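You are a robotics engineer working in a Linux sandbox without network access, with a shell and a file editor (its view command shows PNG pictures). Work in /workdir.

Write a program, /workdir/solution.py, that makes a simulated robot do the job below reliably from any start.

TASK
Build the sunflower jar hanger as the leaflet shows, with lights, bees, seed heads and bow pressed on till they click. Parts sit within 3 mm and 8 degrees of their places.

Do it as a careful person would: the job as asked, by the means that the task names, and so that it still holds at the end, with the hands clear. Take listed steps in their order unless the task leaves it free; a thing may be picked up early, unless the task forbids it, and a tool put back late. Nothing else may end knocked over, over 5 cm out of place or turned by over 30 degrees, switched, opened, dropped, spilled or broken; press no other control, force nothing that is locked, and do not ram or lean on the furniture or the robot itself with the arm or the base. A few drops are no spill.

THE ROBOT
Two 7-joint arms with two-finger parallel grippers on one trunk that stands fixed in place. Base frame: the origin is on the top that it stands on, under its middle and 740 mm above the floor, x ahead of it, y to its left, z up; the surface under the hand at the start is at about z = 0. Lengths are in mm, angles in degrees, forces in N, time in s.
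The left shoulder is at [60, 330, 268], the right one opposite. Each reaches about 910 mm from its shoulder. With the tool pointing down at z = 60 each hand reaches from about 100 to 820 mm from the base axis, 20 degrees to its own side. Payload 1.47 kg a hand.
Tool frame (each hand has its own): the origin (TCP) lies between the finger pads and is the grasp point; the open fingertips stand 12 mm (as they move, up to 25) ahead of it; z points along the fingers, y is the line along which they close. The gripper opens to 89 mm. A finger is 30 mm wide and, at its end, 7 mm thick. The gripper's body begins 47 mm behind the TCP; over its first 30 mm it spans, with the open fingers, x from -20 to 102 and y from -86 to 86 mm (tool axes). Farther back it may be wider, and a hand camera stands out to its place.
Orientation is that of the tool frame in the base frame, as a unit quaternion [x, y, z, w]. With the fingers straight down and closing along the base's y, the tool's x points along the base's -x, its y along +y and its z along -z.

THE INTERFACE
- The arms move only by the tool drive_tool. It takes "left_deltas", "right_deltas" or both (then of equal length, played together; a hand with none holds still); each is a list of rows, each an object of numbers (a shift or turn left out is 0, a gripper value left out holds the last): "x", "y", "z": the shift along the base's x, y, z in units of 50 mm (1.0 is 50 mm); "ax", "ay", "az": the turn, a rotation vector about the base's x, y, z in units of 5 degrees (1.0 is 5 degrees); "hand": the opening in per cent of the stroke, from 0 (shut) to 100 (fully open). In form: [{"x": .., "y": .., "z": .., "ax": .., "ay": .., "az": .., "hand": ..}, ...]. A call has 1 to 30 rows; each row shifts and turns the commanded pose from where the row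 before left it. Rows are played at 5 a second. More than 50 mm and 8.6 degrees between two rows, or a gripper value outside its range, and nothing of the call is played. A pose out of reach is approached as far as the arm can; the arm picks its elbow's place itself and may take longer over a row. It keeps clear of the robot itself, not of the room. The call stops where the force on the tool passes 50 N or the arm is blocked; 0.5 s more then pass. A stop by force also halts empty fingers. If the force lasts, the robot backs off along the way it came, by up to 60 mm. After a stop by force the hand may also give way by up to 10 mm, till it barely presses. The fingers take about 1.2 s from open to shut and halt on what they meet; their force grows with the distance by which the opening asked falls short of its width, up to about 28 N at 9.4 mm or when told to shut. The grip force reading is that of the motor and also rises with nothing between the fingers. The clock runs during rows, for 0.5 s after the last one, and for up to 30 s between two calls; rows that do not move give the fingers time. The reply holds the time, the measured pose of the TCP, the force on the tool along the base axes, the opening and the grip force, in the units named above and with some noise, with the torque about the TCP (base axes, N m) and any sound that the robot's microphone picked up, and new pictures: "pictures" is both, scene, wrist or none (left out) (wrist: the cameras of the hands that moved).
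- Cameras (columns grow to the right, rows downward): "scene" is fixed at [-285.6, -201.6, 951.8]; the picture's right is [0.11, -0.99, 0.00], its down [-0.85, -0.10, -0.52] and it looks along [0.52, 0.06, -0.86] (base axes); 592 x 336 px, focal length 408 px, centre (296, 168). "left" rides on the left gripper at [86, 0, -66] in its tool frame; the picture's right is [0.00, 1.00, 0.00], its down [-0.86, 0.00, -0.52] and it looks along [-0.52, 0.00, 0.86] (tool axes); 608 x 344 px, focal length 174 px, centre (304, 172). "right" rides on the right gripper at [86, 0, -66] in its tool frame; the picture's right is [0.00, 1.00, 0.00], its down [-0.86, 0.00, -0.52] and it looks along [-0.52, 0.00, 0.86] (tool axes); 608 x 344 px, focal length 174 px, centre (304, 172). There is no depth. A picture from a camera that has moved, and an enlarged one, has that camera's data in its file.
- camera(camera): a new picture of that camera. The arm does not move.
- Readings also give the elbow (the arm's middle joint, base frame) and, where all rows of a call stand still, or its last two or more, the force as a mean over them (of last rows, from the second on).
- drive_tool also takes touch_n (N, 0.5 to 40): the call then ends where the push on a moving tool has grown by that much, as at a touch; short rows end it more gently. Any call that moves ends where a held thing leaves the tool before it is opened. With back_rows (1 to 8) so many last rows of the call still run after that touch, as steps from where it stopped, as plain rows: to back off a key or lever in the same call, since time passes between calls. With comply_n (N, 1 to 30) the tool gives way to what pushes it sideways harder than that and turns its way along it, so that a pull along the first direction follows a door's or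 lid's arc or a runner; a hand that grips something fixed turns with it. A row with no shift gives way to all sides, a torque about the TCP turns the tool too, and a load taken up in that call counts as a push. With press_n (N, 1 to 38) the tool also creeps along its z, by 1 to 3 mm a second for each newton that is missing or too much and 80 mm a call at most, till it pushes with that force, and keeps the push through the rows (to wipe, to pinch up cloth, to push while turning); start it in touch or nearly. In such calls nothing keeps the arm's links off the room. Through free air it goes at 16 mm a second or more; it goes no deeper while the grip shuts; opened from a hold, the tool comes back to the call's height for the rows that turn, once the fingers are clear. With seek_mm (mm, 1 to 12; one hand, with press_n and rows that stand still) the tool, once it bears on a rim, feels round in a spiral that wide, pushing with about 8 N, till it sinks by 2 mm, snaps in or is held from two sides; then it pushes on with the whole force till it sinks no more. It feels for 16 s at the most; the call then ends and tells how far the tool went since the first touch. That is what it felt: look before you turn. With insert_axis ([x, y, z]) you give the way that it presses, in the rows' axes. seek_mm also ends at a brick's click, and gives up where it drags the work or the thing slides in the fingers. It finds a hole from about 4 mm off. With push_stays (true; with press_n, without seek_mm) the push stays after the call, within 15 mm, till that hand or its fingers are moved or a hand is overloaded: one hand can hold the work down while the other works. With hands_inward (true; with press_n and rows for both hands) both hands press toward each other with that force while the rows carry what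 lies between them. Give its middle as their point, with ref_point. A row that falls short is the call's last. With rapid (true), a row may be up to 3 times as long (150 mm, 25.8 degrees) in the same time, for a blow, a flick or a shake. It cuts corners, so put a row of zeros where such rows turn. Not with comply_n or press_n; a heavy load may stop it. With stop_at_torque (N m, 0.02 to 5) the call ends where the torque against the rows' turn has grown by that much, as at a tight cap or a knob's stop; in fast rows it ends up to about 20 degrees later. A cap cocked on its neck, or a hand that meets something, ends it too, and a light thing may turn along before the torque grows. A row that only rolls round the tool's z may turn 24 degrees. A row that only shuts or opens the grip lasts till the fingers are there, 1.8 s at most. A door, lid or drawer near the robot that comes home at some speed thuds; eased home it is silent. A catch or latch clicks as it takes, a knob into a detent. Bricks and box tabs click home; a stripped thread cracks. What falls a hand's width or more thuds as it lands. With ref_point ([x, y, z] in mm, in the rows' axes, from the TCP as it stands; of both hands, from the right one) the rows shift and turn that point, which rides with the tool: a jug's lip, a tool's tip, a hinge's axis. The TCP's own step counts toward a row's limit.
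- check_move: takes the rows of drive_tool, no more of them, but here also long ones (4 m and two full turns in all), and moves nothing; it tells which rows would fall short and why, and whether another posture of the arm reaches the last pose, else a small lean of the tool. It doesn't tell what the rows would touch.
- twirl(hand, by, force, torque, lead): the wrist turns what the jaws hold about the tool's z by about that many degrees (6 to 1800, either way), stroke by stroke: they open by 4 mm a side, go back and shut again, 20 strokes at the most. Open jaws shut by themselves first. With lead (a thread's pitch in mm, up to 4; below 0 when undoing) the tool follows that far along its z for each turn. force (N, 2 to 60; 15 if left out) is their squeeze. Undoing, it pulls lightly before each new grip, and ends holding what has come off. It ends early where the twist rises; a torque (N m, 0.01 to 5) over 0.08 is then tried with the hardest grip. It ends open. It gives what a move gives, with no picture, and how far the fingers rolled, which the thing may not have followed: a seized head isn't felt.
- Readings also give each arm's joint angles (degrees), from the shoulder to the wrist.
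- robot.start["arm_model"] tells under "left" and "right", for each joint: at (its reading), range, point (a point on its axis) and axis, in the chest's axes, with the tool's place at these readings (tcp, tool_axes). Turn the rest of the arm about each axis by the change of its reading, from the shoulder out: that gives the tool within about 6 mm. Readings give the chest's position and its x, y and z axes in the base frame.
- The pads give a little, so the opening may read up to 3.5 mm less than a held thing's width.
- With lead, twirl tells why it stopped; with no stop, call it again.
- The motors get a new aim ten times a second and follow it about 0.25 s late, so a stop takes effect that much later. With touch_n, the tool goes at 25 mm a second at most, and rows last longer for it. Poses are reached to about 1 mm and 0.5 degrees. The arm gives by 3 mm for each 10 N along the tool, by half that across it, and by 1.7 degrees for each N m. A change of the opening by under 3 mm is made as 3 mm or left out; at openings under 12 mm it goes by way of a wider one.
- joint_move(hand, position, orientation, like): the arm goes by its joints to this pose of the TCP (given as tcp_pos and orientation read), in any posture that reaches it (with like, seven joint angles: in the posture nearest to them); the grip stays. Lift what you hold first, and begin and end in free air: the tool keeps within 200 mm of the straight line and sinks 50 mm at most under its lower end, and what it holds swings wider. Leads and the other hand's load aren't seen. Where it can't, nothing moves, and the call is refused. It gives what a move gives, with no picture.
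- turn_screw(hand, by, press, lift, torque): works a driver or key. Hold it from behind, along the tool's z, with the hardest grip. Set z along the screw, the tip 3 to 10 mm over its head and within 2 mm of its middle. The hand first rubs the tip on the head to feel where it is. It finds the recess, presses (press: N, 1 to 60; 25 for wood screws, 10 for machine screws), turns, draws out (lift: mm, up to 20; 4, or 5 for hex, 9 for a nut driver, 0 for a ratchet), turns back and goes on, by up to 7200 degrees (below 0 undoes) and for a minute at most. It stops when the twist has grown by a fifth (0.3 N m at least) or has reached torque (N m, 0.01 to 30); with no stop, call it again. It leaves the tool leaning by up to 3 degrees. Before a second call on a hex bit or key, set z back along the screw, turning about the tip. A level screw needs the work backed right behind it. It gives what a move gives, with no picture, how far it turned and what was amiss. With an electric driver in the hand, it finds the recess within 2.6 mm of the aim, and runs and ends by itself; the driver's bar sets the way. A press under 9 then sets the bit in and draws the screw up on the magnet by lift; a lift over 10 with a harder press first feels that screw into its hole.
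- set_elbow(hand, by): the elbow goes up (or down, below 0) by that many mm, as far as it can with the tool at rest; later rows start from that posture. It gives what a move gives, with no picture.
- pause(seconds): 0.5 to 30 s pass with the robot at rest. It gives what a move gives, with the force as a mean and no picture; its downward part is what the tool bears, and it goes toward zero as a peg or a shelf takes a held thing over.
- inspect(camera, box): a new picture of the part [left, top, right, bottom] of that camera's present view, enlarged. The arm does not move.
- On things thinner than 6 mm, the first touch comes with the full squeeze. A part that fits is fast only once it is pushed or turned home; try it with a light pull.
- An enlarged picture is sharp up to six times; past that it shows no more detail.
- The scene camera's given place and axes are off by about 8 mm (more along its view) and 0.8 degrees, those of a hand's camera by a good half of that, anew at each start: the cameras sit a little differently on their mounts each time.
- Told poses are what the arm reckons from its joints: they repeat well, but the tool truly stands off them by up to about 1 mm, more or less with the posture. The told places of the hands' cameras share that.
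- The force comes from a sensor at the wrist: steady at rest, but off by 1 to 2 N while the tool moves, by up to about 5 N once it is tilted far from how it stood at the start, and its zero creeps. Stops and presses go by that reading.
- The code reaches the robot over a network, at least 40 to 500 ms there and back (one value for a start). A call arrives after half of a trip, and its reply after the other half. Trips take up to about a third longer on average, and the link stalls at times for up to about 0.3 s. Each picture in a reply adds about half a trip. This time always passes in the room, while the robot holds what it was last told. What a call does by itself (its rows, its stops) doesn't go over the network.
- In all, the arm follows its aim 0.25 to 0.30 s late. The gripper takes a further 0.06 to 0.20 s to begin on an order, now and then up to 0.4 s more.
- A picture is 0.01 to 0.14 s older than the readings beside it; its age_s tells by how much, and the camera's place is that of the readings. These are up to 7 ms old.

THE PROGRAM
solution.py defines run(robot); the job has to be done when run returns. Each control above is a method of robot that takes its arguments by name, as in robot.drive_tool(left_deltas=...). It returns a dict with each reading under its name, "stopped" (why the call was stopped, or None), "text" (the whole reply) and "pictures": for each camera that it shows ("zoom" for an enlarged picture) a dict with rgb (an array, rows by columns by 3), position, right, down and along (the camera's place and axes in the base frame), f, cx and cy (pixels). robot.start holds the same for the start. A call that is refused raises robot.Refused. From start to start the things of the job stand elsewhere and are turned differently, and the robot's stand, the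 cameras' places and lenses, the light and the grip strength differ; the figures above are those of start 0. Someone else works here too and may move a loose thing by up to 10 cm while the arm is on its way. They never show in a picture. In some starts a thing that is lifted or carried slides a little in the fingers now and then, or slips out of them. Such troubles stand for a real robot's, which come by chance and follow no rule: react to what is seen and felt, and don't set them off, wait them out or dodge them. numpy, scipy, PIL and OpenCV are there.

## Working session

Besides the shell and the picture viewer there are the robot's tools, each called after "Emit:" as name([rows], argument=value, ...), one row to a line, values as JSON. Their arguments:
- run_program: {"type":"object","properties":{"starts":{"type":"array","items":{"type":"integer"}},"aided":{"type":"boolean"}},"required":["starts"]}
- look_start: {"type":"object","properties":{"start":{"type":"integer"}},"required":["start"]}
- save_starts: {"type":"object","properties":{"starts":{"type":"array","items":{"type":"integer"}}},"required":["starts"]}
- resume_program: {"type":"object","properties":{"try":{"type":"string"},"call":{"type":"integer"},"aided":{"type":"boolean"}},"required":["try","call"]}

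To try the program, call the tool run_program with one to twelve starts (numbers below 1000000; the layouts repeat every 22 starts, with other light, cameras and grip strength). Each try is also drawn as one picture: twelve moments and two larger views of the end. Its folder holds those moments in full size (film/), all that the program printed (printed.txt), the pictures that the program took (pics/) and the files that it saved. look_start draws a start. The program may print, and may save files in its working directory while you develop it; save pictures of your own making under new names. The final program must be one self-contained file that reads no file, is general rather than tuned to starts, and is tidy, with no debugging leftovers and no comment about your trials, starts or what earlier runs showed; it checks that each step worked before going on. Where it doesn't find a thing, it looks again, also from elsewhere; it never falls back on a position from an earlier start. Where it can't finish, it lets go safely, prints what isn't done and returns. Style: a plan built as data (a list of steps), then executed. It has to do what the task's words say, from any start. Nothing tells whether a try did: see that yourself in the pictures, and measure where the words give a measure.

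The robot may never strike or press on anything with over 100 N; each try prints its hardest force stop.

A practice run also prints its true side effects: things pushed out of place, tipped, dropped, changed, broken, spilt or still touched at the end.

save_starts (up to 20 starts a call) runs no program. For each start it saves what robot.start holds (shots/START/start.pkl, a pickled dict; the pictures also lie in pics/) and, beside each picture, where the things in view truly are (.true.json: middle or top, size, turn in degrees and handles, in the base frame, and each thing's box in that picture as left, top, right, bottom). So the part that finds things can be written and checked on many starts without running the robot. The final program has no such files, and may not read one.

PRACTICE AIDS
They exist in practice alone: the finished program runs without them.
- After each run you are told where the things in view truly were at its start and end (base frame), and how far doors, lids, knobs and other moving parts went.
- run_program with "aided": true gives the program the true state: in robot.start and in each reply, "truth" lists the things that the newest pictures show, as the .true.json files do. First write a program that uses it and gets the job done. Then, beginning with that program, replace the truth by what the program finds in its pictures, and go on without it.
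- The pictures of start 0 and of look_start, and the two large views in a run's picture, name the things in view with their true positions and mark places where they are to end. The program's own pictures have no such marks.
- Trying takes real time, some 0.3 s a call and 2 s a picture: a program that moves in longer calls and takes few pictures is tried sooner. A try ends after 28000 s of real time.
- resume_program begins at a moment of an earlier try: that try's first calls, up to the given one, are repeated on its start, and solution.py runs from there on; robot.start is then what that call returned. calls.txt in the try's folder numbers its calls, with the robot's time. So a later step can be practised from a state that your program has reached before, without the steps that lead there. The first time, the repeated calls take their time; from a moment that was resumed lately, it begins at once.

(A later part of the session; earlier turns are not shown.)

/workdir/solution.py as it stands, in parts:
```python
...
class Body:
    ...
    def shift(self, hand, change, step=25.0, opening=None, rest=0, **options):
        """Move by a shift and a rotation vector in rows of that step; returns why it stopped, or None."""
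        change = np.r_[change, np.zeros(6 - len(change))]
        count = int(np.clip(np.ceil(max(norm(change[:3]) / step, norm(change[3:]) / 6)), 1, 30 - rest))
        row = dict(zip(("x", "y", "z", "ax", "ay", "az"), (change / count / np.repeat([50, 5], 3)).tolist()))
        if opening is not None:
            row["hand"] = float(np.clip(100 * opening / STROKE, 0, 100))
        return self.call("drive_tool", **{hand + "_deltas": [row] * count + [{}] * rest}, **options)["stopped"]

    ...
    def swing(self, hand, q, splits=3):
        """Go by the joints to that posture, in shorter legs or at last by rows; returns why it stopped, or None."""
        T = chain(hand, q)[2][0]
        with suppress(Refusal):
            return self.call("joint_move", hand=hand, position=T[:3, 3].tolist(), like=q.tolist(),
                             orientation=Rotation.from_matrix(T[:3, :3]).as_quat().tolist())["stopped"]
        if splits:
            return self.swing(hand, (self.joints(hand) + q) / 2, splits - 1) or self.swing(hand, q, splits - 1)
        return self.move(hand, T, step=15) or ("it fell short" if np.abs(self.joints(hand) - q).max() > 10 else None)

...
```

View /workdir/v/e1.png

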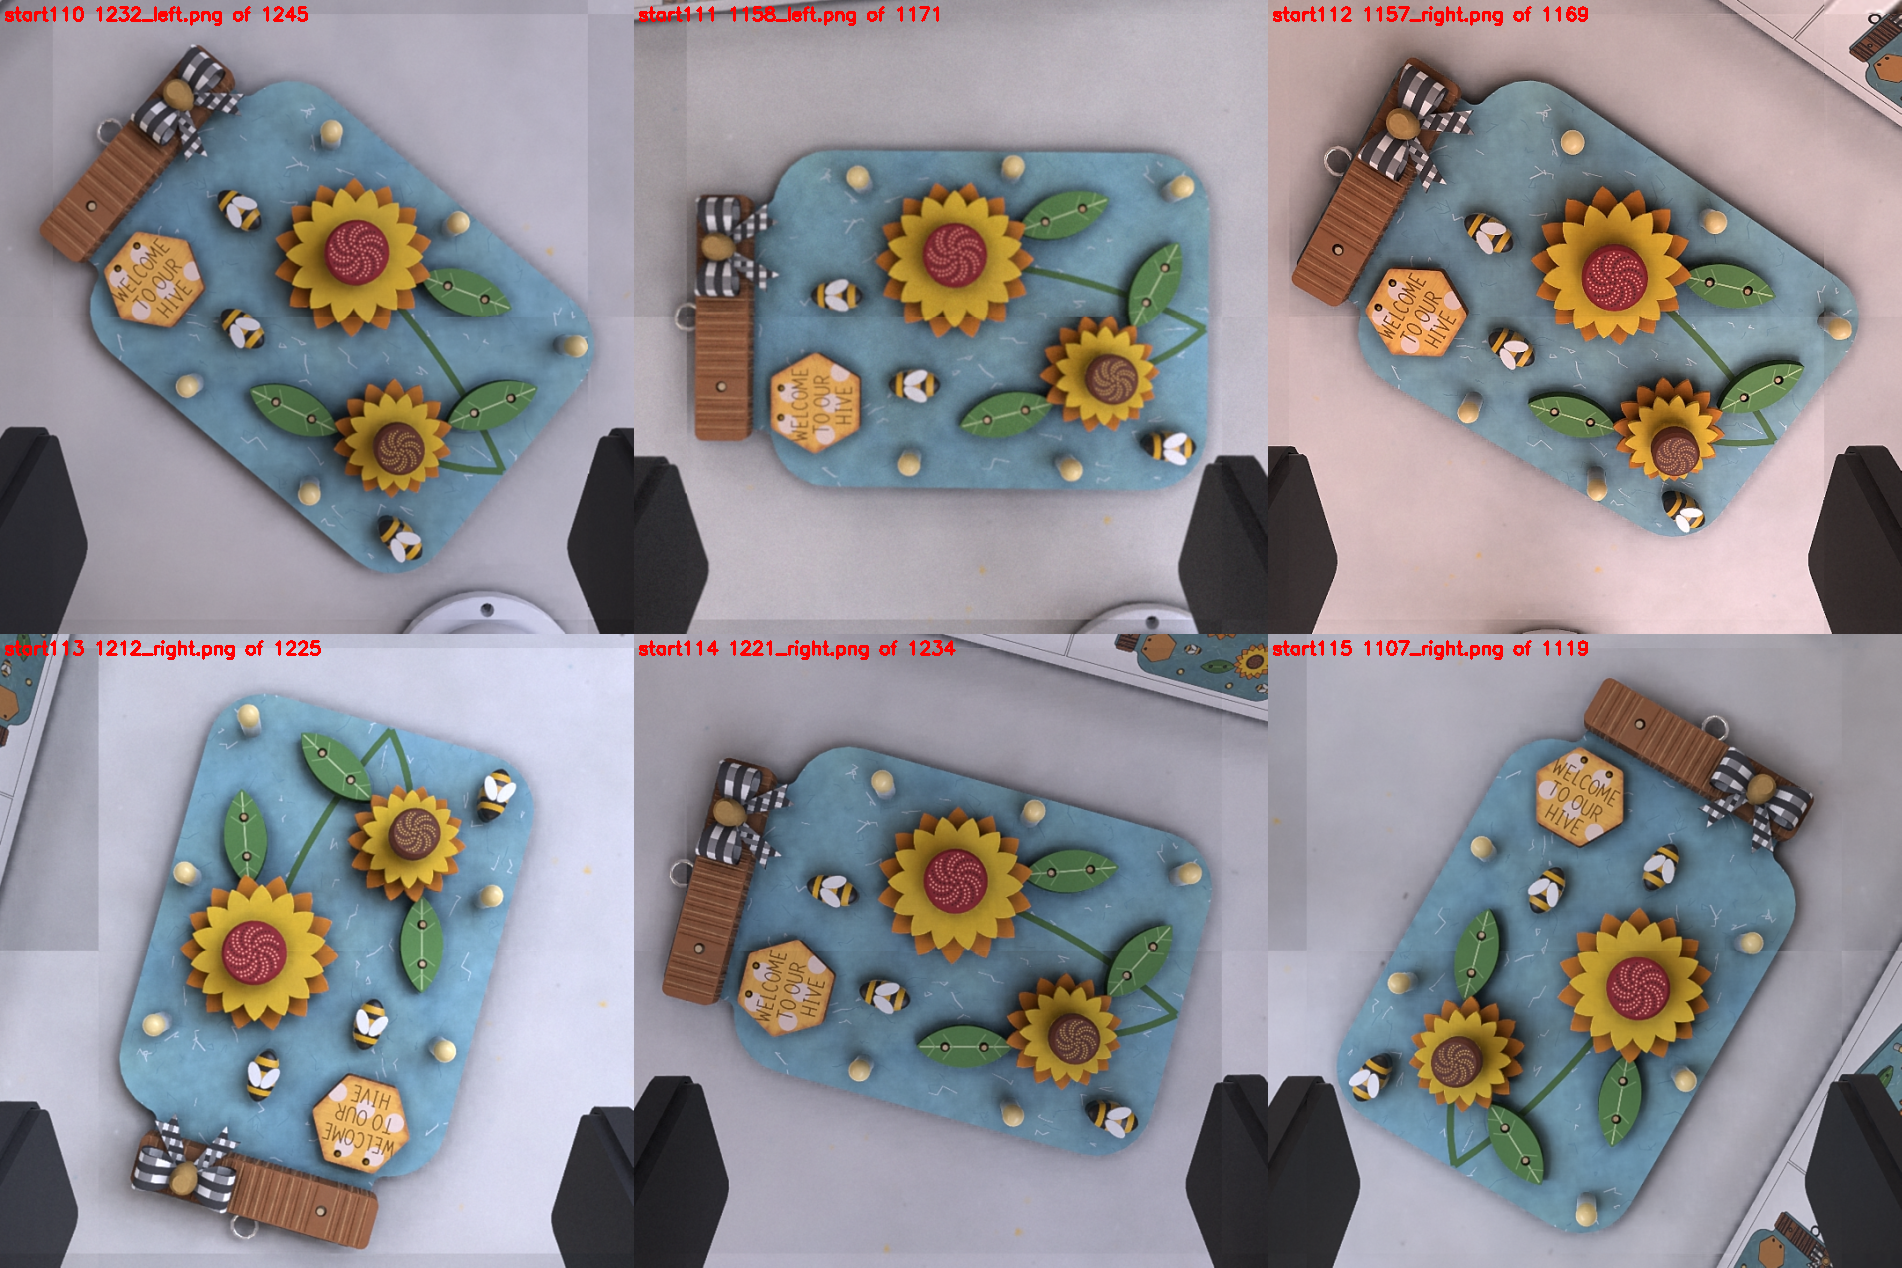

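View /workdir/v/e2.png

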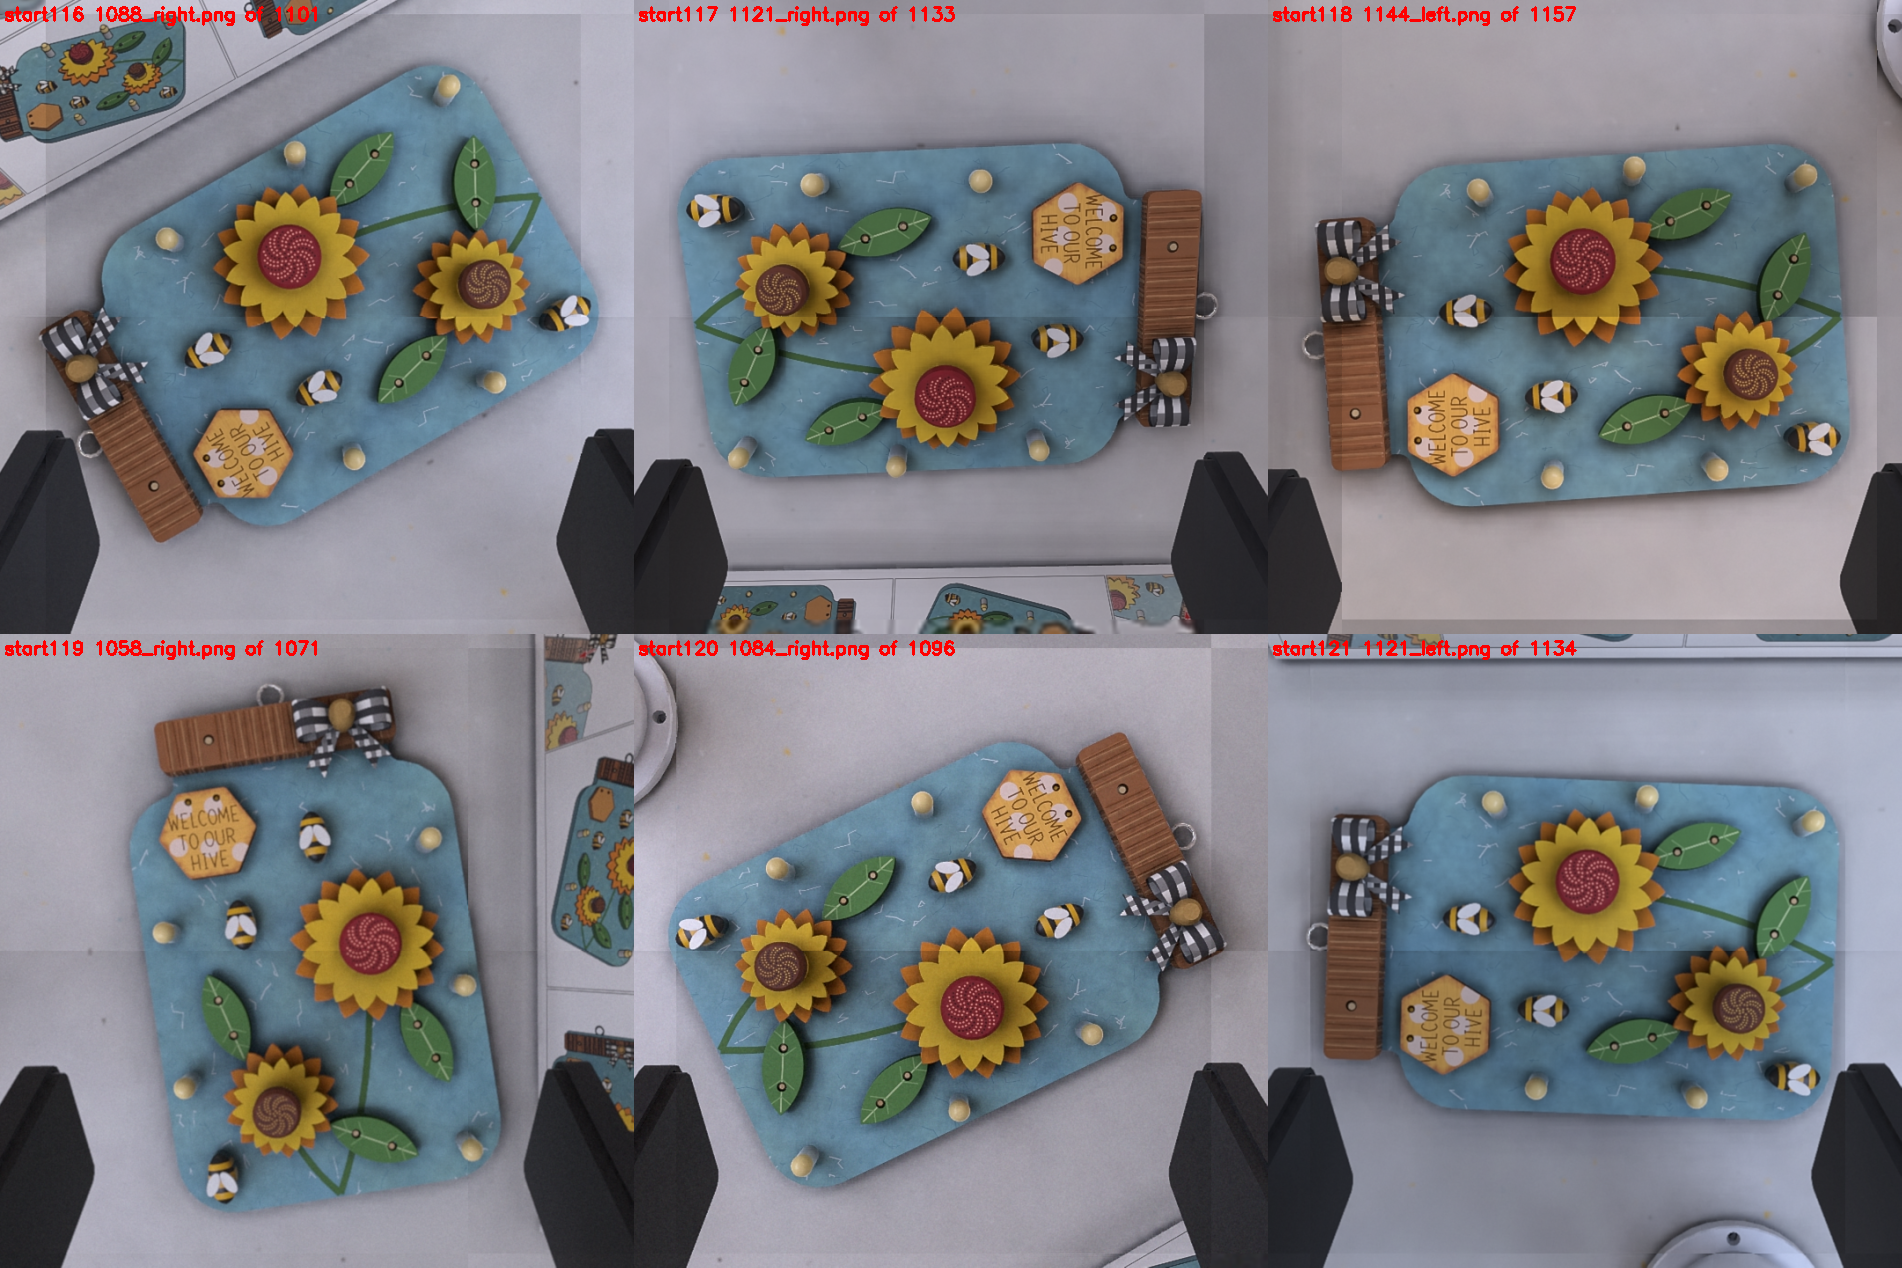

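Emit:
run_program(starts=[122,123,124,125,126,127,128,129,130,131])

```text
start 122: the program ran to its end; ended at 1741 s after 1154 calls; force stops 0; side effects: none; picture: runs/049_start122/film.png
truly, at the start (base frame, mm): jar shaped board middle [253.0, -134.0, 27.0], turned 179.0 degrees; wooden leaf middle [466.0, -345.0, 5.0], turned 83.0 degrees; wooden leaf middle [177.0, -367.0, 5.0], turned 53.0 degrees; wooden leaf middle [497.0, -731.0, 5.0], turned 6.0 degrees; large orange petal ring middle [391.0, -584.0, 6.0], turned -63.0 degrees; large yellow petal ring middle [552.0, -531.0, 6.0], turned -3.0 degrees; small orange petal ring middle [367.0, -374.0, 6.0], turned 17.0 degrees; small yellow petal ring middle [484.0, -433.0, 6.0], turned 85.0 degrees; raffia band middle [390.0, 10.0, 6.0], turned -88.0 degrees; welcome plate middle [568.0, 95.0, 5.0], turned 157.0 degrees; peg light middle [550.0, 299.0, 6.0], turned 35.0 degrees; peg light middle [253.0, 310.0, 6.0], turned 150.0 degrees; peg light middle [436.0, 232.0, 6.0], turned -177.0 degrees; peg light middle [223.0, 48.0, 6.0], turned 165.0 degrees; peg light middle [497.0, -116.0, 6.0], turned 132.0 degrees; resin bee middle [479.0, 207.0, 7.0], turned -161.0 degrees
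truly, at the end (base frame, mm): jar shaped board middle [221.0, -112.0, 27.0], turned -177.0 degrees; wooden leaf middle [147.0, -181.0, 17.0], turned 23.0 degrees; wooden leaf middle [89.0, -141.0, 17.0], turned 65.0 degrees; wooden leaf middle [175.0, -56.0, 17.0], turned -162.0 degrees; large orange petal ring middle [212.0, -148.0, 28.0], turned -71.0 degrees; large yellow petal ring middle [212.0, -148.0, 40.0], turned 65.0 degrees; small orange petal ring middle [121.0, -86.0, 28.0], turned 78.0 degrees; small yellow petal ring middle [121.0, -86.0, 40.0], turned -165.0 degrees; raffia band middle [351.0, -106.0, 18.0], turned -177.0 degrees; welcome plate middle [291.0, -56.0, 17.0], turned -87.0 degrees; peg light middle [80.0, -200.0, 21.0], turned 106.0 degrees; peg light middle [136.0, -29.0, 21.0], turned 47.0 degrees; peg light middle [272.0, -194.0, 21.0], turned 18.0 degrees; peg light middle [232.0, -26.0, 21.0], turned -44.0 degrees; peg light middle [181.0, -205.0, 21.0], turned 48.0 degrees; resin bee middle [232.0, -72.0, 20.0], turned 2.0 degrees
leaf 1: the leaf or the board has shifted
welcome plate: the part slipped out of the fingers
large yellow ring: the part slipped out of the fingers
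The jar hanger is built.

start 123: the program ran to its end; ended at 1434 s after 1065 calls; force stops 0; side effects: none; picture: runs/049_start123/film.png
truly, at the start (base frame, mm): jar shaped board middle [343.0, -191.0, 27.0], turned -90.0 degrees; wooden leaf middle [142.0, -260.0, 5.0], turned 113.0 degrees; wooden leaf middle [272.0, -426.0, 5.0], turned -173.0 degrees; wooden leaf middle [437.0, -417.0, 5.0], turned 67.0 degrees; large orange petal ring middle [138.0, -534.0, 6.0], turned -134.0 degrees; large yellow petal ring middle [270.0, -603.0, 6.0], turned -103.0 degrees; small orange petal ring middle [598.0, -495.0, 6.0], turned -16.0 degrees; small yellow petal ring middle [394.0, -508.0, 6.0], turned -96.0 degrees; raffia band middle [306.0, 28.0, 6.0], turned -95.0 degrees; welcome plate middle [449.0, 321.0, 5.0], turned 49.0 degrees; peg light middle [423.0, 17.0, 6.0], turned 173.0 degrees; peg light middle [490.0, -48.0, 6.0], turned -91.0 degrees; peg light middle [550.0, 187.0, 6.0], turned 97.0 degrees; peg light middle [618.0, 86.0, 6.0], turned 34.0 degrees; peg light middle [203.0, -56.0, 6.0], turned -127.0 degrees; resin bee middle [316.0, 322.0, 7.0], turned -52.0 degrees
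truly, at the end (base frame, mm): jar shaped board middle [342.0, -190.0, 27.0], turned -90.0 degrees; wooden leaf middle [362.0, -323.0, 17.0], turned -28.0 degrees; wooden leaf middle [283.0, -232.0, 17.0], turned -75.0 degrees; wooden leaf middle [405.0, -268.0, 17.0], turned 109.0 degrees; large orange petal ring middle [378.0, -201.0, 28.0], turned -65.0 degrees; large yellow petal ring middle [378.0, -201.0, 40.0], turned -26.0 degrees; small orange petal ring middle [309.0, -289.0, 28.0], turned 13.0 degrees; small yellow petal ring middle [309.0, -288.0, 40.0], turned -52.0 degrees; raffia band middle [343.0, -59.0, 18.0], turned -90.0 degrees; welcome plate middle [290.0, -116.0, 17.0], turned 0.0 degrees; peg light middle [432.0, -235.0, 21.0], turned 161.0 degrees; peg light middle [256.0, -174.0, 21.0], turned 15.0 degrees; peg light middle [253.0, -270.0, 21.0], turned 146.0 degrees; peg light middle [420.0, -335.0, 21.0], turned 133.0 degrees; resin bee middle [264.0, -332.0, 20.0], turned 89.0 degrees; resin bee middle [302.0, -176.0, 20.0], turned 90.0 degrees
leaf 2: there is no room for the fingers round the leaf
The jar hanger is built.

start 124: the program ran to its end; ended at 1591 s after 1092 calls; force stops 0; side effects: none; picture: runs/049_start124/film.png
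truly, at the start (base frame, mm): jar shaped board middle [341.0, -189.0, 27.0], turned -89.0 degrees; wooden leaf middle [318.0, -415.0, 5.0], turned -99.0 degrees; wooden leaf middle [215.0, -412.0, 5.0], turned 18.0 degrees; large orange petal ring middle [304.0, -553.0, 6.0], turned 15.0 degrees; large yellow petal ring middle [455.0, -555.0, 6.0], turned -48.0 degrees; small orange petal ring middle [319.0, -741.0, 6.0], turned 89.0 degrees; small yellow petal ring middle [405.0, -429.0, 6.0], turned -84.0 degrees; raffia band middle [324.0, 25.0, 6.0], turned 81.0 degrees; welcome plate middle [299.0, 113.0, 5.0], turned -27.0 degrees; peg light middle [447.0, 22.0, 6.0], turned 101.0 degrees; peg light middle [497.0, -81.0, 6.0], turned 49.0 degrees; peg light middle [283.0, 311.0, 6.0], turned 172.0 degrees; peg light middle [399.0, 302.0, 6.0], turned 131.0 degrees; peg light middle [150.0, -119.0, 6.0], turned 146.0 degrees; resin bee middle [592.0, 77.0, 7.0], turned -137.0 degrees; resin bee middle [497.0, 48.0, 7.0], turned 65.0 degrees
truly, at the end (base frame, mm): jar shaped board middle [345.0, -192.0, 27.0], turned -88.0 degrees; wooden leaf middle [289.0, -237.0, 17.0], turned -73.0 degrees; wooden leaf middle [412.0, -267.0, 17.0], turned -68.0 degrees; wooden leaf middle [371.0, -325.0, 17.0], turned -26.0 degrees; large orange petal ring middle [381.0, -202.0, 28.0], turned 92.0 degrees; large yellow petal ring middle [382.0, -202.0, 40.0], turned 3.0 degrees; small orange petal ring middle [316.0, -292.0, 28.0], turned 169.0 degrees; small yellow petal ring middle [316.0, -292.0, 40.0], turned -50.0 degrees; raffia band middle [341.0, -62.0, 18.0], turned 92.0 degrees; welcome plate middle [290.0, -120.0, 17.0], turned 2.0 degrees; peg light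 middle [438.0, -234.0, 21.0], turned -165.0 degrees; peg light middle [430.0, -334.0, 21.0], turned -163.0 degrees; peg light middle [259.0, -180.0, 21.0], turned -104.0 degrees; peg light middle [428.0, -142.0, 21.0], turned -136.0 degrees; peg light middle [260.0, -276.0, 21.0], turned -132.0 degrees; resin bee middle [274.0, -337.0, 20.0], turned 92.0 degrees
leaf 1: the part slipped out of the fingers
bee 3: the fingers didn't close on the bee
bee 3: the bee isn't where it was
bee 3: the part slipped out of the fingers
The jar hanger is built.

start 125: the program ran to its end; ended at 1479 s after 1139 calls; force stops 0; side effects: none; picture: runs/049_start125/film.png
truly, at the start (base frame, mm): jar shaped board middle [348.0, -207.0, 27.0], turned -89.0 degrees; wooden leaf middle [259.0, -733.0, 5.0], turned 2.0 degrees; wooden leaf middle [308.0, -646.0, 5.0], turned -174.0 degrees; wooden leaf middle [404.0, -593.0, 5.0], turned -51.0 degrees; large orange petal ring middle [94.0, -473.0, 6.0], turned 56.0 degrees; large yellow petal ring middle [441.0, -485.0, 6.0], turned 85.0 degrees; small orange petal ring middle [585.0, -600.0, 6.0], turned -109.0 degrees; small yellow petal ring middle [568.0, -708.0, 6.0], turned 94.0 degrees; raffia band middle [234.0, 13.0, 6.0], turned -90.0 degrees; welcome plate middle [130.0, -168.0, 5.0], turned -31.0 degrees; peg light middle [162.0, 337.0, 6.0], turned 99.0 degrees; peg light middle [485.0, 23.0, 6.0], turned 93.0 degrees; peg light middle [456.0, 86.0, 6.0], turned 153.0 degrees; peg light middle [298.0, 273.0, 6.0], turned 77.0 degrees; peg light middle [419.0, 290.0, 6.0], turned 118.0 degrees; resin bee middle [187.0, 136.0, 7.0], turned 137.0 degrees
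truly, at the end (base frame, mm): jar shaped board middle [353.0, -207.0, 27.0], turned -91.0 degrees; wooden leaf middle [373.0, -341.0, 17.0], turned 151.0 degrees; wooden leaf middle [295.0, -249.0, 17.0], turned -76.0 degrees; wooden leaf middle [416.0, -285.0, 17.0], turned -71.0 degrees; large orange petal ring middle [389.0, -218.0, 28.0], turned 115.0 degrees; large yellow petal ring middle [388.0, -218.0, 40.0], turned 128.0 degrees; small orange petal ring middle [320.0, -305.0, 28.0], turned -91.0 degrees; small yellow petal ring middle [320.0, -305.0, 40.0], turned 127.0 degrees; raffia band middle [355.0, -77.0, 18.0], turned -91.0 degrees; welcome plate middle [301.0, -133.0, 17.0], turned -1.0 degrees; peg light middle [264.0, -287.0, 21.0], turned -116.0 degrees; peg light middle [431.0, -353.0, 21.0], turned -136.0 degrees; peg light middle [443.0, -253.0, 21.0], turned -161.0 degrees; peg light middle [267.0, -191.0, 21.0], turned -77.0 degrees; resin bee middle [313.0, -193.0, 20.0], turned 90.0 degrees; resin bee middle [275.0, -349.0, 20.0], turned 89.0 degrees
leaf 1: the fingers didn't close on the leaf
leaf 2: the leaf isn't where it was
light 1: the light can't be set down
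light 1: the light can't be set down
light 5: the part slipped out of the fingers
The jar hanger is built.

start 126: the program ran to its end; ended at 1253 s after 980 calls; force stops 0; side effects: none; picture: runs/049_start126/film.png
truly, at the start (base frame, mm): jar shaped board middle [321.0, -202.0, 27.0], turned 88.0 degrees; wooden leaf middle [478.0, -305.0, 5.0], turned -163.0 degrees; wooden leaf middle [289.0, -428.0, 5.0], turned -4.0 degrees; large orange petal ring middle [305.0, -525.0, 6.0], turned -93.0 degrees; large yellow petal ring middle [414.0, -478.0, 6.0], turned 96.0 degrees; small orange petal ring middle [489.0, -710.0, 6.0], turned 121.0 degrees; small yellow petal ring middle [600.0, -476.0, 6.0], turned -16.0 degrees; raffia band middle [323.0, 30.0, 6.0], turned 85.0 degrees; welcome plate middle [581.0, 260.0, 5.0], turned -115.0 degrees; peg light middle [192.0, 105.0, 6.0], turned 163.0 degrees; peg light middle [479.0, 78.0, 6.0], turned 110.0 degrees; peg light middle [435.0, 62.0, 6.0], turned -176.0 degrees; peg light middle [224.0, 267.0, 6.0], turned 144.0 degrees; peg light middle [491.0, -129.0, 6.0], turned 27.0 degrees; resin bee middle [458.0, 335.0, 7.0], turned 125.0 degrees; resin bee middle [492.0, 230.0, 7.0], turned -33.0 degrees
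truly, at the end (base frame, mm): jar shaped board middle [324.0, -202.0, 27.0], turned 87.0 degrees; wooden leaf middle [384.0, -162.0, 17.0], turned 102.0 degrees; wooden leaf middle [263.0, -122.0, 17.0], turned -73.0 degrees; wooden leaf middle [308.0, -68.0, 17.0], turned 149.0 degrees; large orange petal ring middle [289.0, -190.0, 28.0], turned -41.0 degrees; large yellow petal ring middle [289.0, -190.0, 40.0], turned 152.0 degrees; small orange petal ring middle [360.0, -105.0, 28.0], turned -119.0 degrees; small yellow petal ring middle [360.0, -105.0, 40.0], turned -29.0 degrees; raffia band middle [318.0, -333.0, 18.0], turned 87.0 degrees; welcome plate middle [373.0, -278.0, 17.0], turned 177.0 degrees; peg light middle [409.0, -221.0, 21.0], turned 76.0 degrees; peg light middle [235.0, -153.0, 21.0], turned 71.0 degrees; peg light middle [238.0, -245.0, 21.0], turned 11.0 degrees; peg light middle [416.0, -125.0, 21.0], turned -48.0 degrees; peg light middle [251.0, -54.0, 21.0], turned 73.0 degrees; resin bee middle [363.0, -217.0, 20.0], turned -93.0 degrees
The jar hanger is built.

start 127: the program ran to its end; ended at 1824 s after 1093 calls; force stops 0; side effects: none; picture: runs/049_start127/film.png
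truly, at the start (base frame, mm): jar shaped board middle [343.0, -191.0, 27.0], turned -90.0 degrees; wooden leaf middle [188.0, -400.0, 5.0], turned -47.0 degrees; wooden leaf middle [479.0, -591.0, 5.0], turned -91.0 degrees; large orange petal ring middle [284.0, -459.0, 6.0], turned 3.0 degrees; large yellow petal ring middle [375.0, -573.0, 6.0], turned 176.0 degrees; small orange petal ring middle [377.0, -735.0, 6.0], turned -157.0 degrees; small yellow petal ring middle [419.0, -429.0, 6.0], turned -45.0 degrees; raffia band middle [364.0, 23.0, 6.0], turned -95.0 degrees; welcome plate middle [229.0, 139.0, 5.0], turned -90.0 degrees; peg light middle [436.0, 120.0, 6.0], turned -171.0 degrees; peg light middle [537.0, 291.0, 6.0], turned 114.0 degrees; peg light middle [165.0, -51.0, 6.0], turned -178.0 degrees; peg light middle [237.0, 324.0, 6.0], turned 68.0 degrees; peg light middle [317.0, 234.0, 6.0], turned -149.0 degrees; resin bee middle [443.0, 193.0, 7.0], turned -110.0 degrees; resin bee middle [261.0, 228.0, 7.0], turned -53.0 degrees
truly, at the end (base frame, mm): jar shaped board middle [344.0, -192.0, 27.0], turned -90.0 degrees; wooden leaf middle [365.0, -325.0, 17.0], turned -28.0 degrees; wooden leaf middle [408.0, -269.0, 17.0], turned 110.0 degrees; wooden leaf middle [286.0, -235.0, 17.0], turned -75.0 degrees; large orange petal ring middle [380.0, -203.0, 28.0], turned 13.0 degrees; large yellow petal ring middle [380.0, -203.0, 40.0], turned -128.0 degrees; small orange petal ring middle [311.0, -291.0, 28.0], turned -90.0 degrees; small yellow petal ring middle [311.0, -291.0, 40.0], turned -26.0 degrees; raffia band middle [344.0, -61.0, 18.0], turned -90.0 degrees; welcome plate middle [292.0, -118.0, 17.0], turned 0.0 degrees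; peg light middle [255.0, -272.0, 21.0], turned -45.0 degrees; peg light middle [428.0, -145.0, 21.0], turned 11.0 degrees; peg light middle [434.0, -237.0, 21.0], turned 45.0 degrees; peg light middle [258.0, -176.0, 21.0], turned 13.0 degrees; peg light middle [423.0, -337.0, 21.0], turned -103.0 degrees; resin bee middle [267.0, -334.0, 20.0], turned 90.0 degrees
leaf 3: the fingers didn't close on the leaf
leaf 3: the leaf isn't where it was
The jar hanger is built.

start 128: the program ran to its end; ended at 1461 s after 1111 calls; force stops 0; side effects: none; picture: runs/049_start128/film.png
truly, at the start (base frame, mm): jar shaped board middle [316.0, 270.0, 27.0], turned -174.0 degrees; wooden leaf middle [102.0, 30.0, 5.0], turned 110.0 degrees; wooden leaf middle [615.0, -112.0, 5.0], turned 127.0 degrees; wooden leaf middle [479.0, 38.0, 5.0], turned -113.0 degrees; large orange petal ring middle [378.0, 63.0, 6.0], turned 159.0 degrees; large yellow petal ring middle [427.0, -58.0, 6.0], turned -173.0 degrees; small orange petal ring middle [319.0, -255.0, 6.0], turned 144.0 degrees; small yellow petal ring middle [474.0, -163.0, 6.0], turned 72.0 degrees; raffia band middle [314.0, 430.0, 6.0], turned -86.0 degrees; welcome plate middle [211.0, 507.0, 5.0], turned -15.0 degrees; peg light middle [538.0, 464.0, 6.0], turned -12.0 degrees; peg light middle [541.0, 521.0, 6.0], turned -23.0 degrees; peg light middle [434.0, 481.0, 6.0], turned 154.0 degrees; peg light middle [249.0, 628.0, 6.0], turned -174.0 degrees; peg light middle [222.0, 519.0, 15.0], turned 46.0 degrees; resin bee middle [440.0, 669.0, 7.0], turned 127.0 degrees
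truly, at the end (base frame, mm): jar shaped board middle [334.0, 254.0, 27.0], turned -175.0 degrees; wooden leaf middle [203.0, 220.0, 17.0], turned -113.0 degrees; wooden leaf middle [286.0, 308.0, 17.0], turned -160.0 degrees; wooden leaf middle [263.0, 183.0, 17.0], turned 25.0 degrees; large orange petal ring middle [326.0, 218.0, 28.0], turned 160.0 degrees; large yellow petal ring middle [326.0, 218.0, 40.0], turned -162.0 degrees; small orange petal ring middle [233.0, 277.0, 28.0], turned -149.0 degrees; small yellow petal ring middle [232.0, 276.0, 40.0], turned 147.0 degrees; raffia band middle [464.0, 267.0, 18.0], turned -175.0 degrees; welcome plate middle [402.0, 313.0, 17.0], turned -84.0 degrees; peg light middle [298.0, 160.0, 21.0], turned -70.0 degrees; peg light middle [197.0, 161.0, 21.0], turned 20.0 degrees; peg light middle [245.0, 334.0, 21.0], turned 80.0 degrees; peg light middle [341.0, 341.0, 21.0], turned 51.0 degrees; peg light middle [389.0, 175.0, 21.0], turned 51.0 degrees; resin bee middle [184.0, 317.0, 20.0], turned 6.0 degrees
leaf 3: the fingers didn't close on the leaf
leaf 3: the leaf isn't where it was
The jar hanger is built.

start 129: the program ran to its end; ended at 1396 s after 1038 calls; force stops 0; side effects: none; picture: runs/049_start129/film.png
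truly, at the start (base frame, mm): jar shaped board middle [326.0, -197.0, 27.0], turned -92.0 degrees; wooden leaf middle [279.0, -456.0, 5.0], turned -86.0 degrees; wooden leaf middle [390.0, -455.0, 5.0], turned 175.0 degrees; large orange petal ring middle [307.0, -583.0, 6.0], turned 5.0 degrees; large yellow petal ring middle [595.0, -493.0, 6.0], turned -112.0 degrees; small orange petal ring middle [386.0, -755.0, 6.0], turned -109.0 degrees; small yellow petal ring middle [479.0, -540.0, 6.0], turned -14.0 degrees; raffia band middle [323.0, 22.0, 6.0], turned -88.0 degrees; welcome plate middle [585.0, 125.0, 5.0], turned -49.0 degrees; peg light middle [446.0, 30.0, 6.0], turned 117.0 degrees; peg light middle [433.0, 247.0, 6.0], turned -158.0 degrees; peg light middle [501.0, 274.0, 6.0], turned 50.0 degrees; peg light middle [479.0, -113.0, 6.0], turned -54.0 degrees; peg light middle [107.0, -70.0, 6.0], turned -145.0 degrees; resin bee middle [468.0, 86.0, 7.0], turned 153.0 degrees; resin bee middle [301.0, 130.0, 7.0], turned 123.0 degrees
truly, at the end (base frame, mm): jar shaped board middle [327.0, -197.0, 27.0], turned -92.0 degrees; wooden leaf middle [344.0, -331.0, 17.0], turned -30.0 degrees; wooden leaf middle [388.0, -277.0, 17.0], turned 108.0 degrees; wooden leaf middle [267.0, -238.0, 17.0], turned 103.0 degrees; large orange petal ring middle [363.0, -210.0, 28.0], turned 88.0 degrees; large yellow petal ring middle [363.0, -210.0, 40.0], turned -79.0 degrees; small orange petal ring middle [291.0, -295.0, 28.0], turned 37.0 degrees; small yellow petal ring middle [291.0, -295.0, 40.0], turned 23.0 degrees; raffia band middle [332.0, -68.0, 18.0], turned -92.0 degrees; welcome plate middle [278.0, -122.0, 17.0], turned -2.0 degrees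; peg light middle [401.0, -346.0, 21.0], turned -168.0 degrees; peg light middle [416.0, -246.0, 21.0], turned -168.0 degrees; peg light middle [236.0, -275.0, 21.0], turned -168.0 degrees; peg light middle [241.0, -179.0, 21.0], turned 40.0 degrees; resin bee middle [343.0, -137.0, 20.0], turned 88.0 degrees; resin bee middle [245.0, -337.0, 20.0], turned 87.0 degrees
bow: the bow is no longer in the fingers
The jar hanger is built.

start 130: the program ran to its end; ended at 1620 s after 1024 calls; force stops 0; side effects: none; picture: runs/049_start130/film.png
truly, at the start (base frame, mm): jar shaped board middle [295.0, -167.0, 27.0], turned 174.0 degrees; wooden leaf middle [473.0, -484.0, 5.0], turned -149.0 degrees; wooden leaf middle [150.0, -478.0, 5.0], turned -169.0 degrees; wooden leaf middle [331.0, -376.0, 5.0], turned -128.0 degrees; large orange petal ring middle [311.0, -718.0, 6.0], turned 151.0 degrees; large yellow petal ring middle [209.0, -376.0, 6.0], turned -8.0 degrees; small orange petal ring middle [455.0, -709.0, 6.0], turned 70.0 degrees; small yellow petal ring middle [403.0, -592.0, 6.0], turned -37.0 degrees; raffia band middle [280.0, 20.0, 6.0], turned 98.0 degrees; welcome plate middle [523.0, 230.0, 5.0], turned -22.0 degrees; peg light middle [446.0, 300.0, 6.0], turned 24.0 degrees; peg light middle [474.0, 61.0, 6.0], turned 161.0 degrees; peg light middle [487.0, 4.0, 6.0], turned -9.0 degrees; peg light middle [587.0, 304.0, 6.0], turned 76.0 degrees; peg light middle [420.0, 4.0, 6.0], turned 139.0 degrees; resin bee middle [133.0, 74.0, 7.0], turned 54.0 degrees
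truly, at the end (base frame, mm): jar shaped board middle [300.0, -172.0, 27.0], turned 175.0 degrees; wooden leaf middle [262.0, -111.0, 17.0], turned 10.0 degrees; wooden leaf middle [166.0, -183.0, 17.0], turned -123.0 degrees; wooden leaf middle [218.0, -229.0, 17.0], turned -165.0 degrees; large orange petal ring middle [286.0, -207.0, 28.0], turned -133.0 degrees; large yellow petal ring middle [286.0, -207.0, 40.0], turned -18.0 degrees; small orange petal ring middle [204.0, -132.0, 28.0], turned 98.0 degrees; small yellow petal ring middle [204.0, -132.0, 40.0], turned 59.0 degrees; raffia band middle [430.0, -183.0, 18.0], turned 175.0 degrees; welcome plate middle [378.0, -126.0, 17.0], turned -95.0 degrees; peg light middle [322.0, -88.0, 21.0], turned -139.0 degrees; peg light middle [149.0, -240.0, 21.0], turned 161.0 degrees; peg light middle [248.0, -259.0, 21.0], turned -140.0 degrees; peg light middle [227.0, -78.0, 21.0], turned 161.0 degrees; peg light middle [340.0, -260.0, 21.0], turned -111.0 degrees; resin bee middle [164.0, -85.0, 20.0], turned -5.0 degrees
The jar hanger is built.

start 131: the program ran to its end; ended at 1592 s after 1047 calls; force stops 0; side effects: none; picture: runs/049_start131/film.png
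truly, at the start (base frame, mm): jar shaped board middle [356.0, -209.0, 27.0], turned -91.0 degrees; wooden leaf middle [141.0, -266.0, 5.0], turned -122.0 degrees; wooden leaf middle [234.0, -609.0, 5.0], turned 110.0 degrees; wooden leaf middle [445.0, -729.0, 5.0], turned 138.0 degrees; large orange petal ring middle [567.0, -520.0, 6.0], turned 38.0 degrees; large yellow petal ring middle [259.0, -478.0, 6.0], turned -164.0 degrees; small orange petal ring middle [438.0, -608.0, 6.0], turned 84.0 degrees; small yellow petal ring middle [422.0, -479.0, 6.0], turned -96.0 degrees; raffia band middle [342.0, 16.0, 6.0], turned -78.0 degrees; welcome plate middle [418.0, 356.0, 5.0], turned -133.0 degrees; peg light middle [151.0, -43.0, 6.0], turned 111.0 degrees; peg light middle [500.0, -8.0, 6.0], turned 3.0 degrees; peg light middle [519.0, 109.0, 6.0], turned 61.0 degrees; peg light middle [630.0, 190.0, 6.0], turned 45.0 degrees; peg light middle [203.0, -174.0, 6.0], turned -128.0 degrees; resin bee middle [657.0, 96.0, 7.0], turned 28.0 degrees
truly, at the end (base frame, mm): jar shaped board middle [357.0, -209.0, 27.0], turned -92.0 degrees; wooden leaf middle [298.0, -250.0, 17.0], turned -77.0 degrees; wooden leaf middle [375.0, -343.0, 17.0], turned 150.0 degrees; wooden leaf middle [419.0, -288.0, 17.0], turned 108.0 degrees; large orange petal ring middle [393.0, -221.0, 28.0], turned 88.0 degrees; large yellow petal ring middle [393.0, -221.0, 40.0], turned -104.0 degrees; small orange petal ring middle [323.0, -307.0, 28.0], turned 114.0 degrees; small yellow petal ring middle [323.0, -307.0, 40.0], turned -79.0 degrees; raffia band middle [362.0, -78.0, 18.0], turned -92.0 degrees; welcome plate middle [308.0, -134.0, 17.0], turned -2.0 degrees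; peg light middle [433.0, -356.0, 21.0], turned -140.0 degrees; peg light middle [267.0, -287.0, 21.0], turned 43.0 degrees; peg light middle [443.0, -165.0, 21.0], turned 74.0 degrees; peg light middle [272.0, -191.0, 21.0], turned 40.0 degrees; resin bee middle [277.0, -349.0, 20.0], turned 89.0 degrees; resin bee middle [373.0, -148.0, 20.0], turned 88.0 degrees
leaf 1: the part slipped out of the fingers
The jar hanger is built.
```

```bash
cd /workdir/dev; cmp ../solution.py final_v2.py && echo same; python3 ends.py ../runs/049_start12[2-7]; cp ../v/m.png ../v/e1.png; python3 ends.py ../runs/049_start12[89] ../runs/049_start13*; cp ../v/m.png ../v/e2.png; cat ../runs/049_start*/printed.txt | grep -c "no click"; sed -n 1,140p ../runs/049_start122/calls.txt | awk '{print $1,$2,$4}' | grep -v inspect | tr '\n' ';' | sed 's/drive_tool/d/g; s/joint_move/j/g'
```

```text
same
0
1 6.3 j;2 8.7 j;3 11.2 j;4 12.5 pause;5 12.8 camera;8 17.7 j;9 18.9 pause;10 19.2 camera;15 23.4 j;16 24.6 pause;17 24.9 camera;22 28.1 j;23 31.2 j;24 32.5 pause;25 32.7 camera;28 36.7 j;29 39.6 j;30 42.4 j;31 45.1 j;32 47.9 j;33 49.1 pause;34 49.4 camera;37 53.1 j;38 54.4 pause;39 54.6 camera;44 58.9 j;45 60.2 pause;46 60.5 camera;51 65.2 j;52 68.2 j;53 69.4 pause;54 69.7 camera;59 74.6 j;60 75.9 pause;61 76.1 camera;75 98.9 d;76 101.1 j;77 102.7 d;78 103.9 pause;79 104.2 camera;81 106.9 d;82 108.5 d;83 110.3 d;84 112.0 d;85 113.5 d;86 115.3 d;87 117.6 j;88 119.4 j;89 120.8 j;90 122.4 j;91 123.8 j;92 125.8 d;93 128.6 d;94 129.9 pause;95 130.1 camera;98 133.3 d;99 137.5 j;100 139.8 d;101 141.1 pause;102 141.3 camera;105 143.9 d;106 145.3 d;107 148.1 d;108 149.4 pause;109 149.7 camera;111 151.8 d;112 153.4 d;113 155.0 d;114 156.2 pause;115 156.5 camera;118 159.3 d;119 161.2 j;120 163.1 j;121 164.9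 j;122 166.7 j;123 167.9 d;124 169.2 pause;125 169.4 camera;127 172.3 d;128 173.9 d;129 175.8 d;130 177.3 d;131 179.4 d;132 181.0 d;133 183.2 j;134 184.4 pause;135 184.7 camera;137 188.4 d;138 190.8 d;139 192.2 d;140 193.7 d;
```

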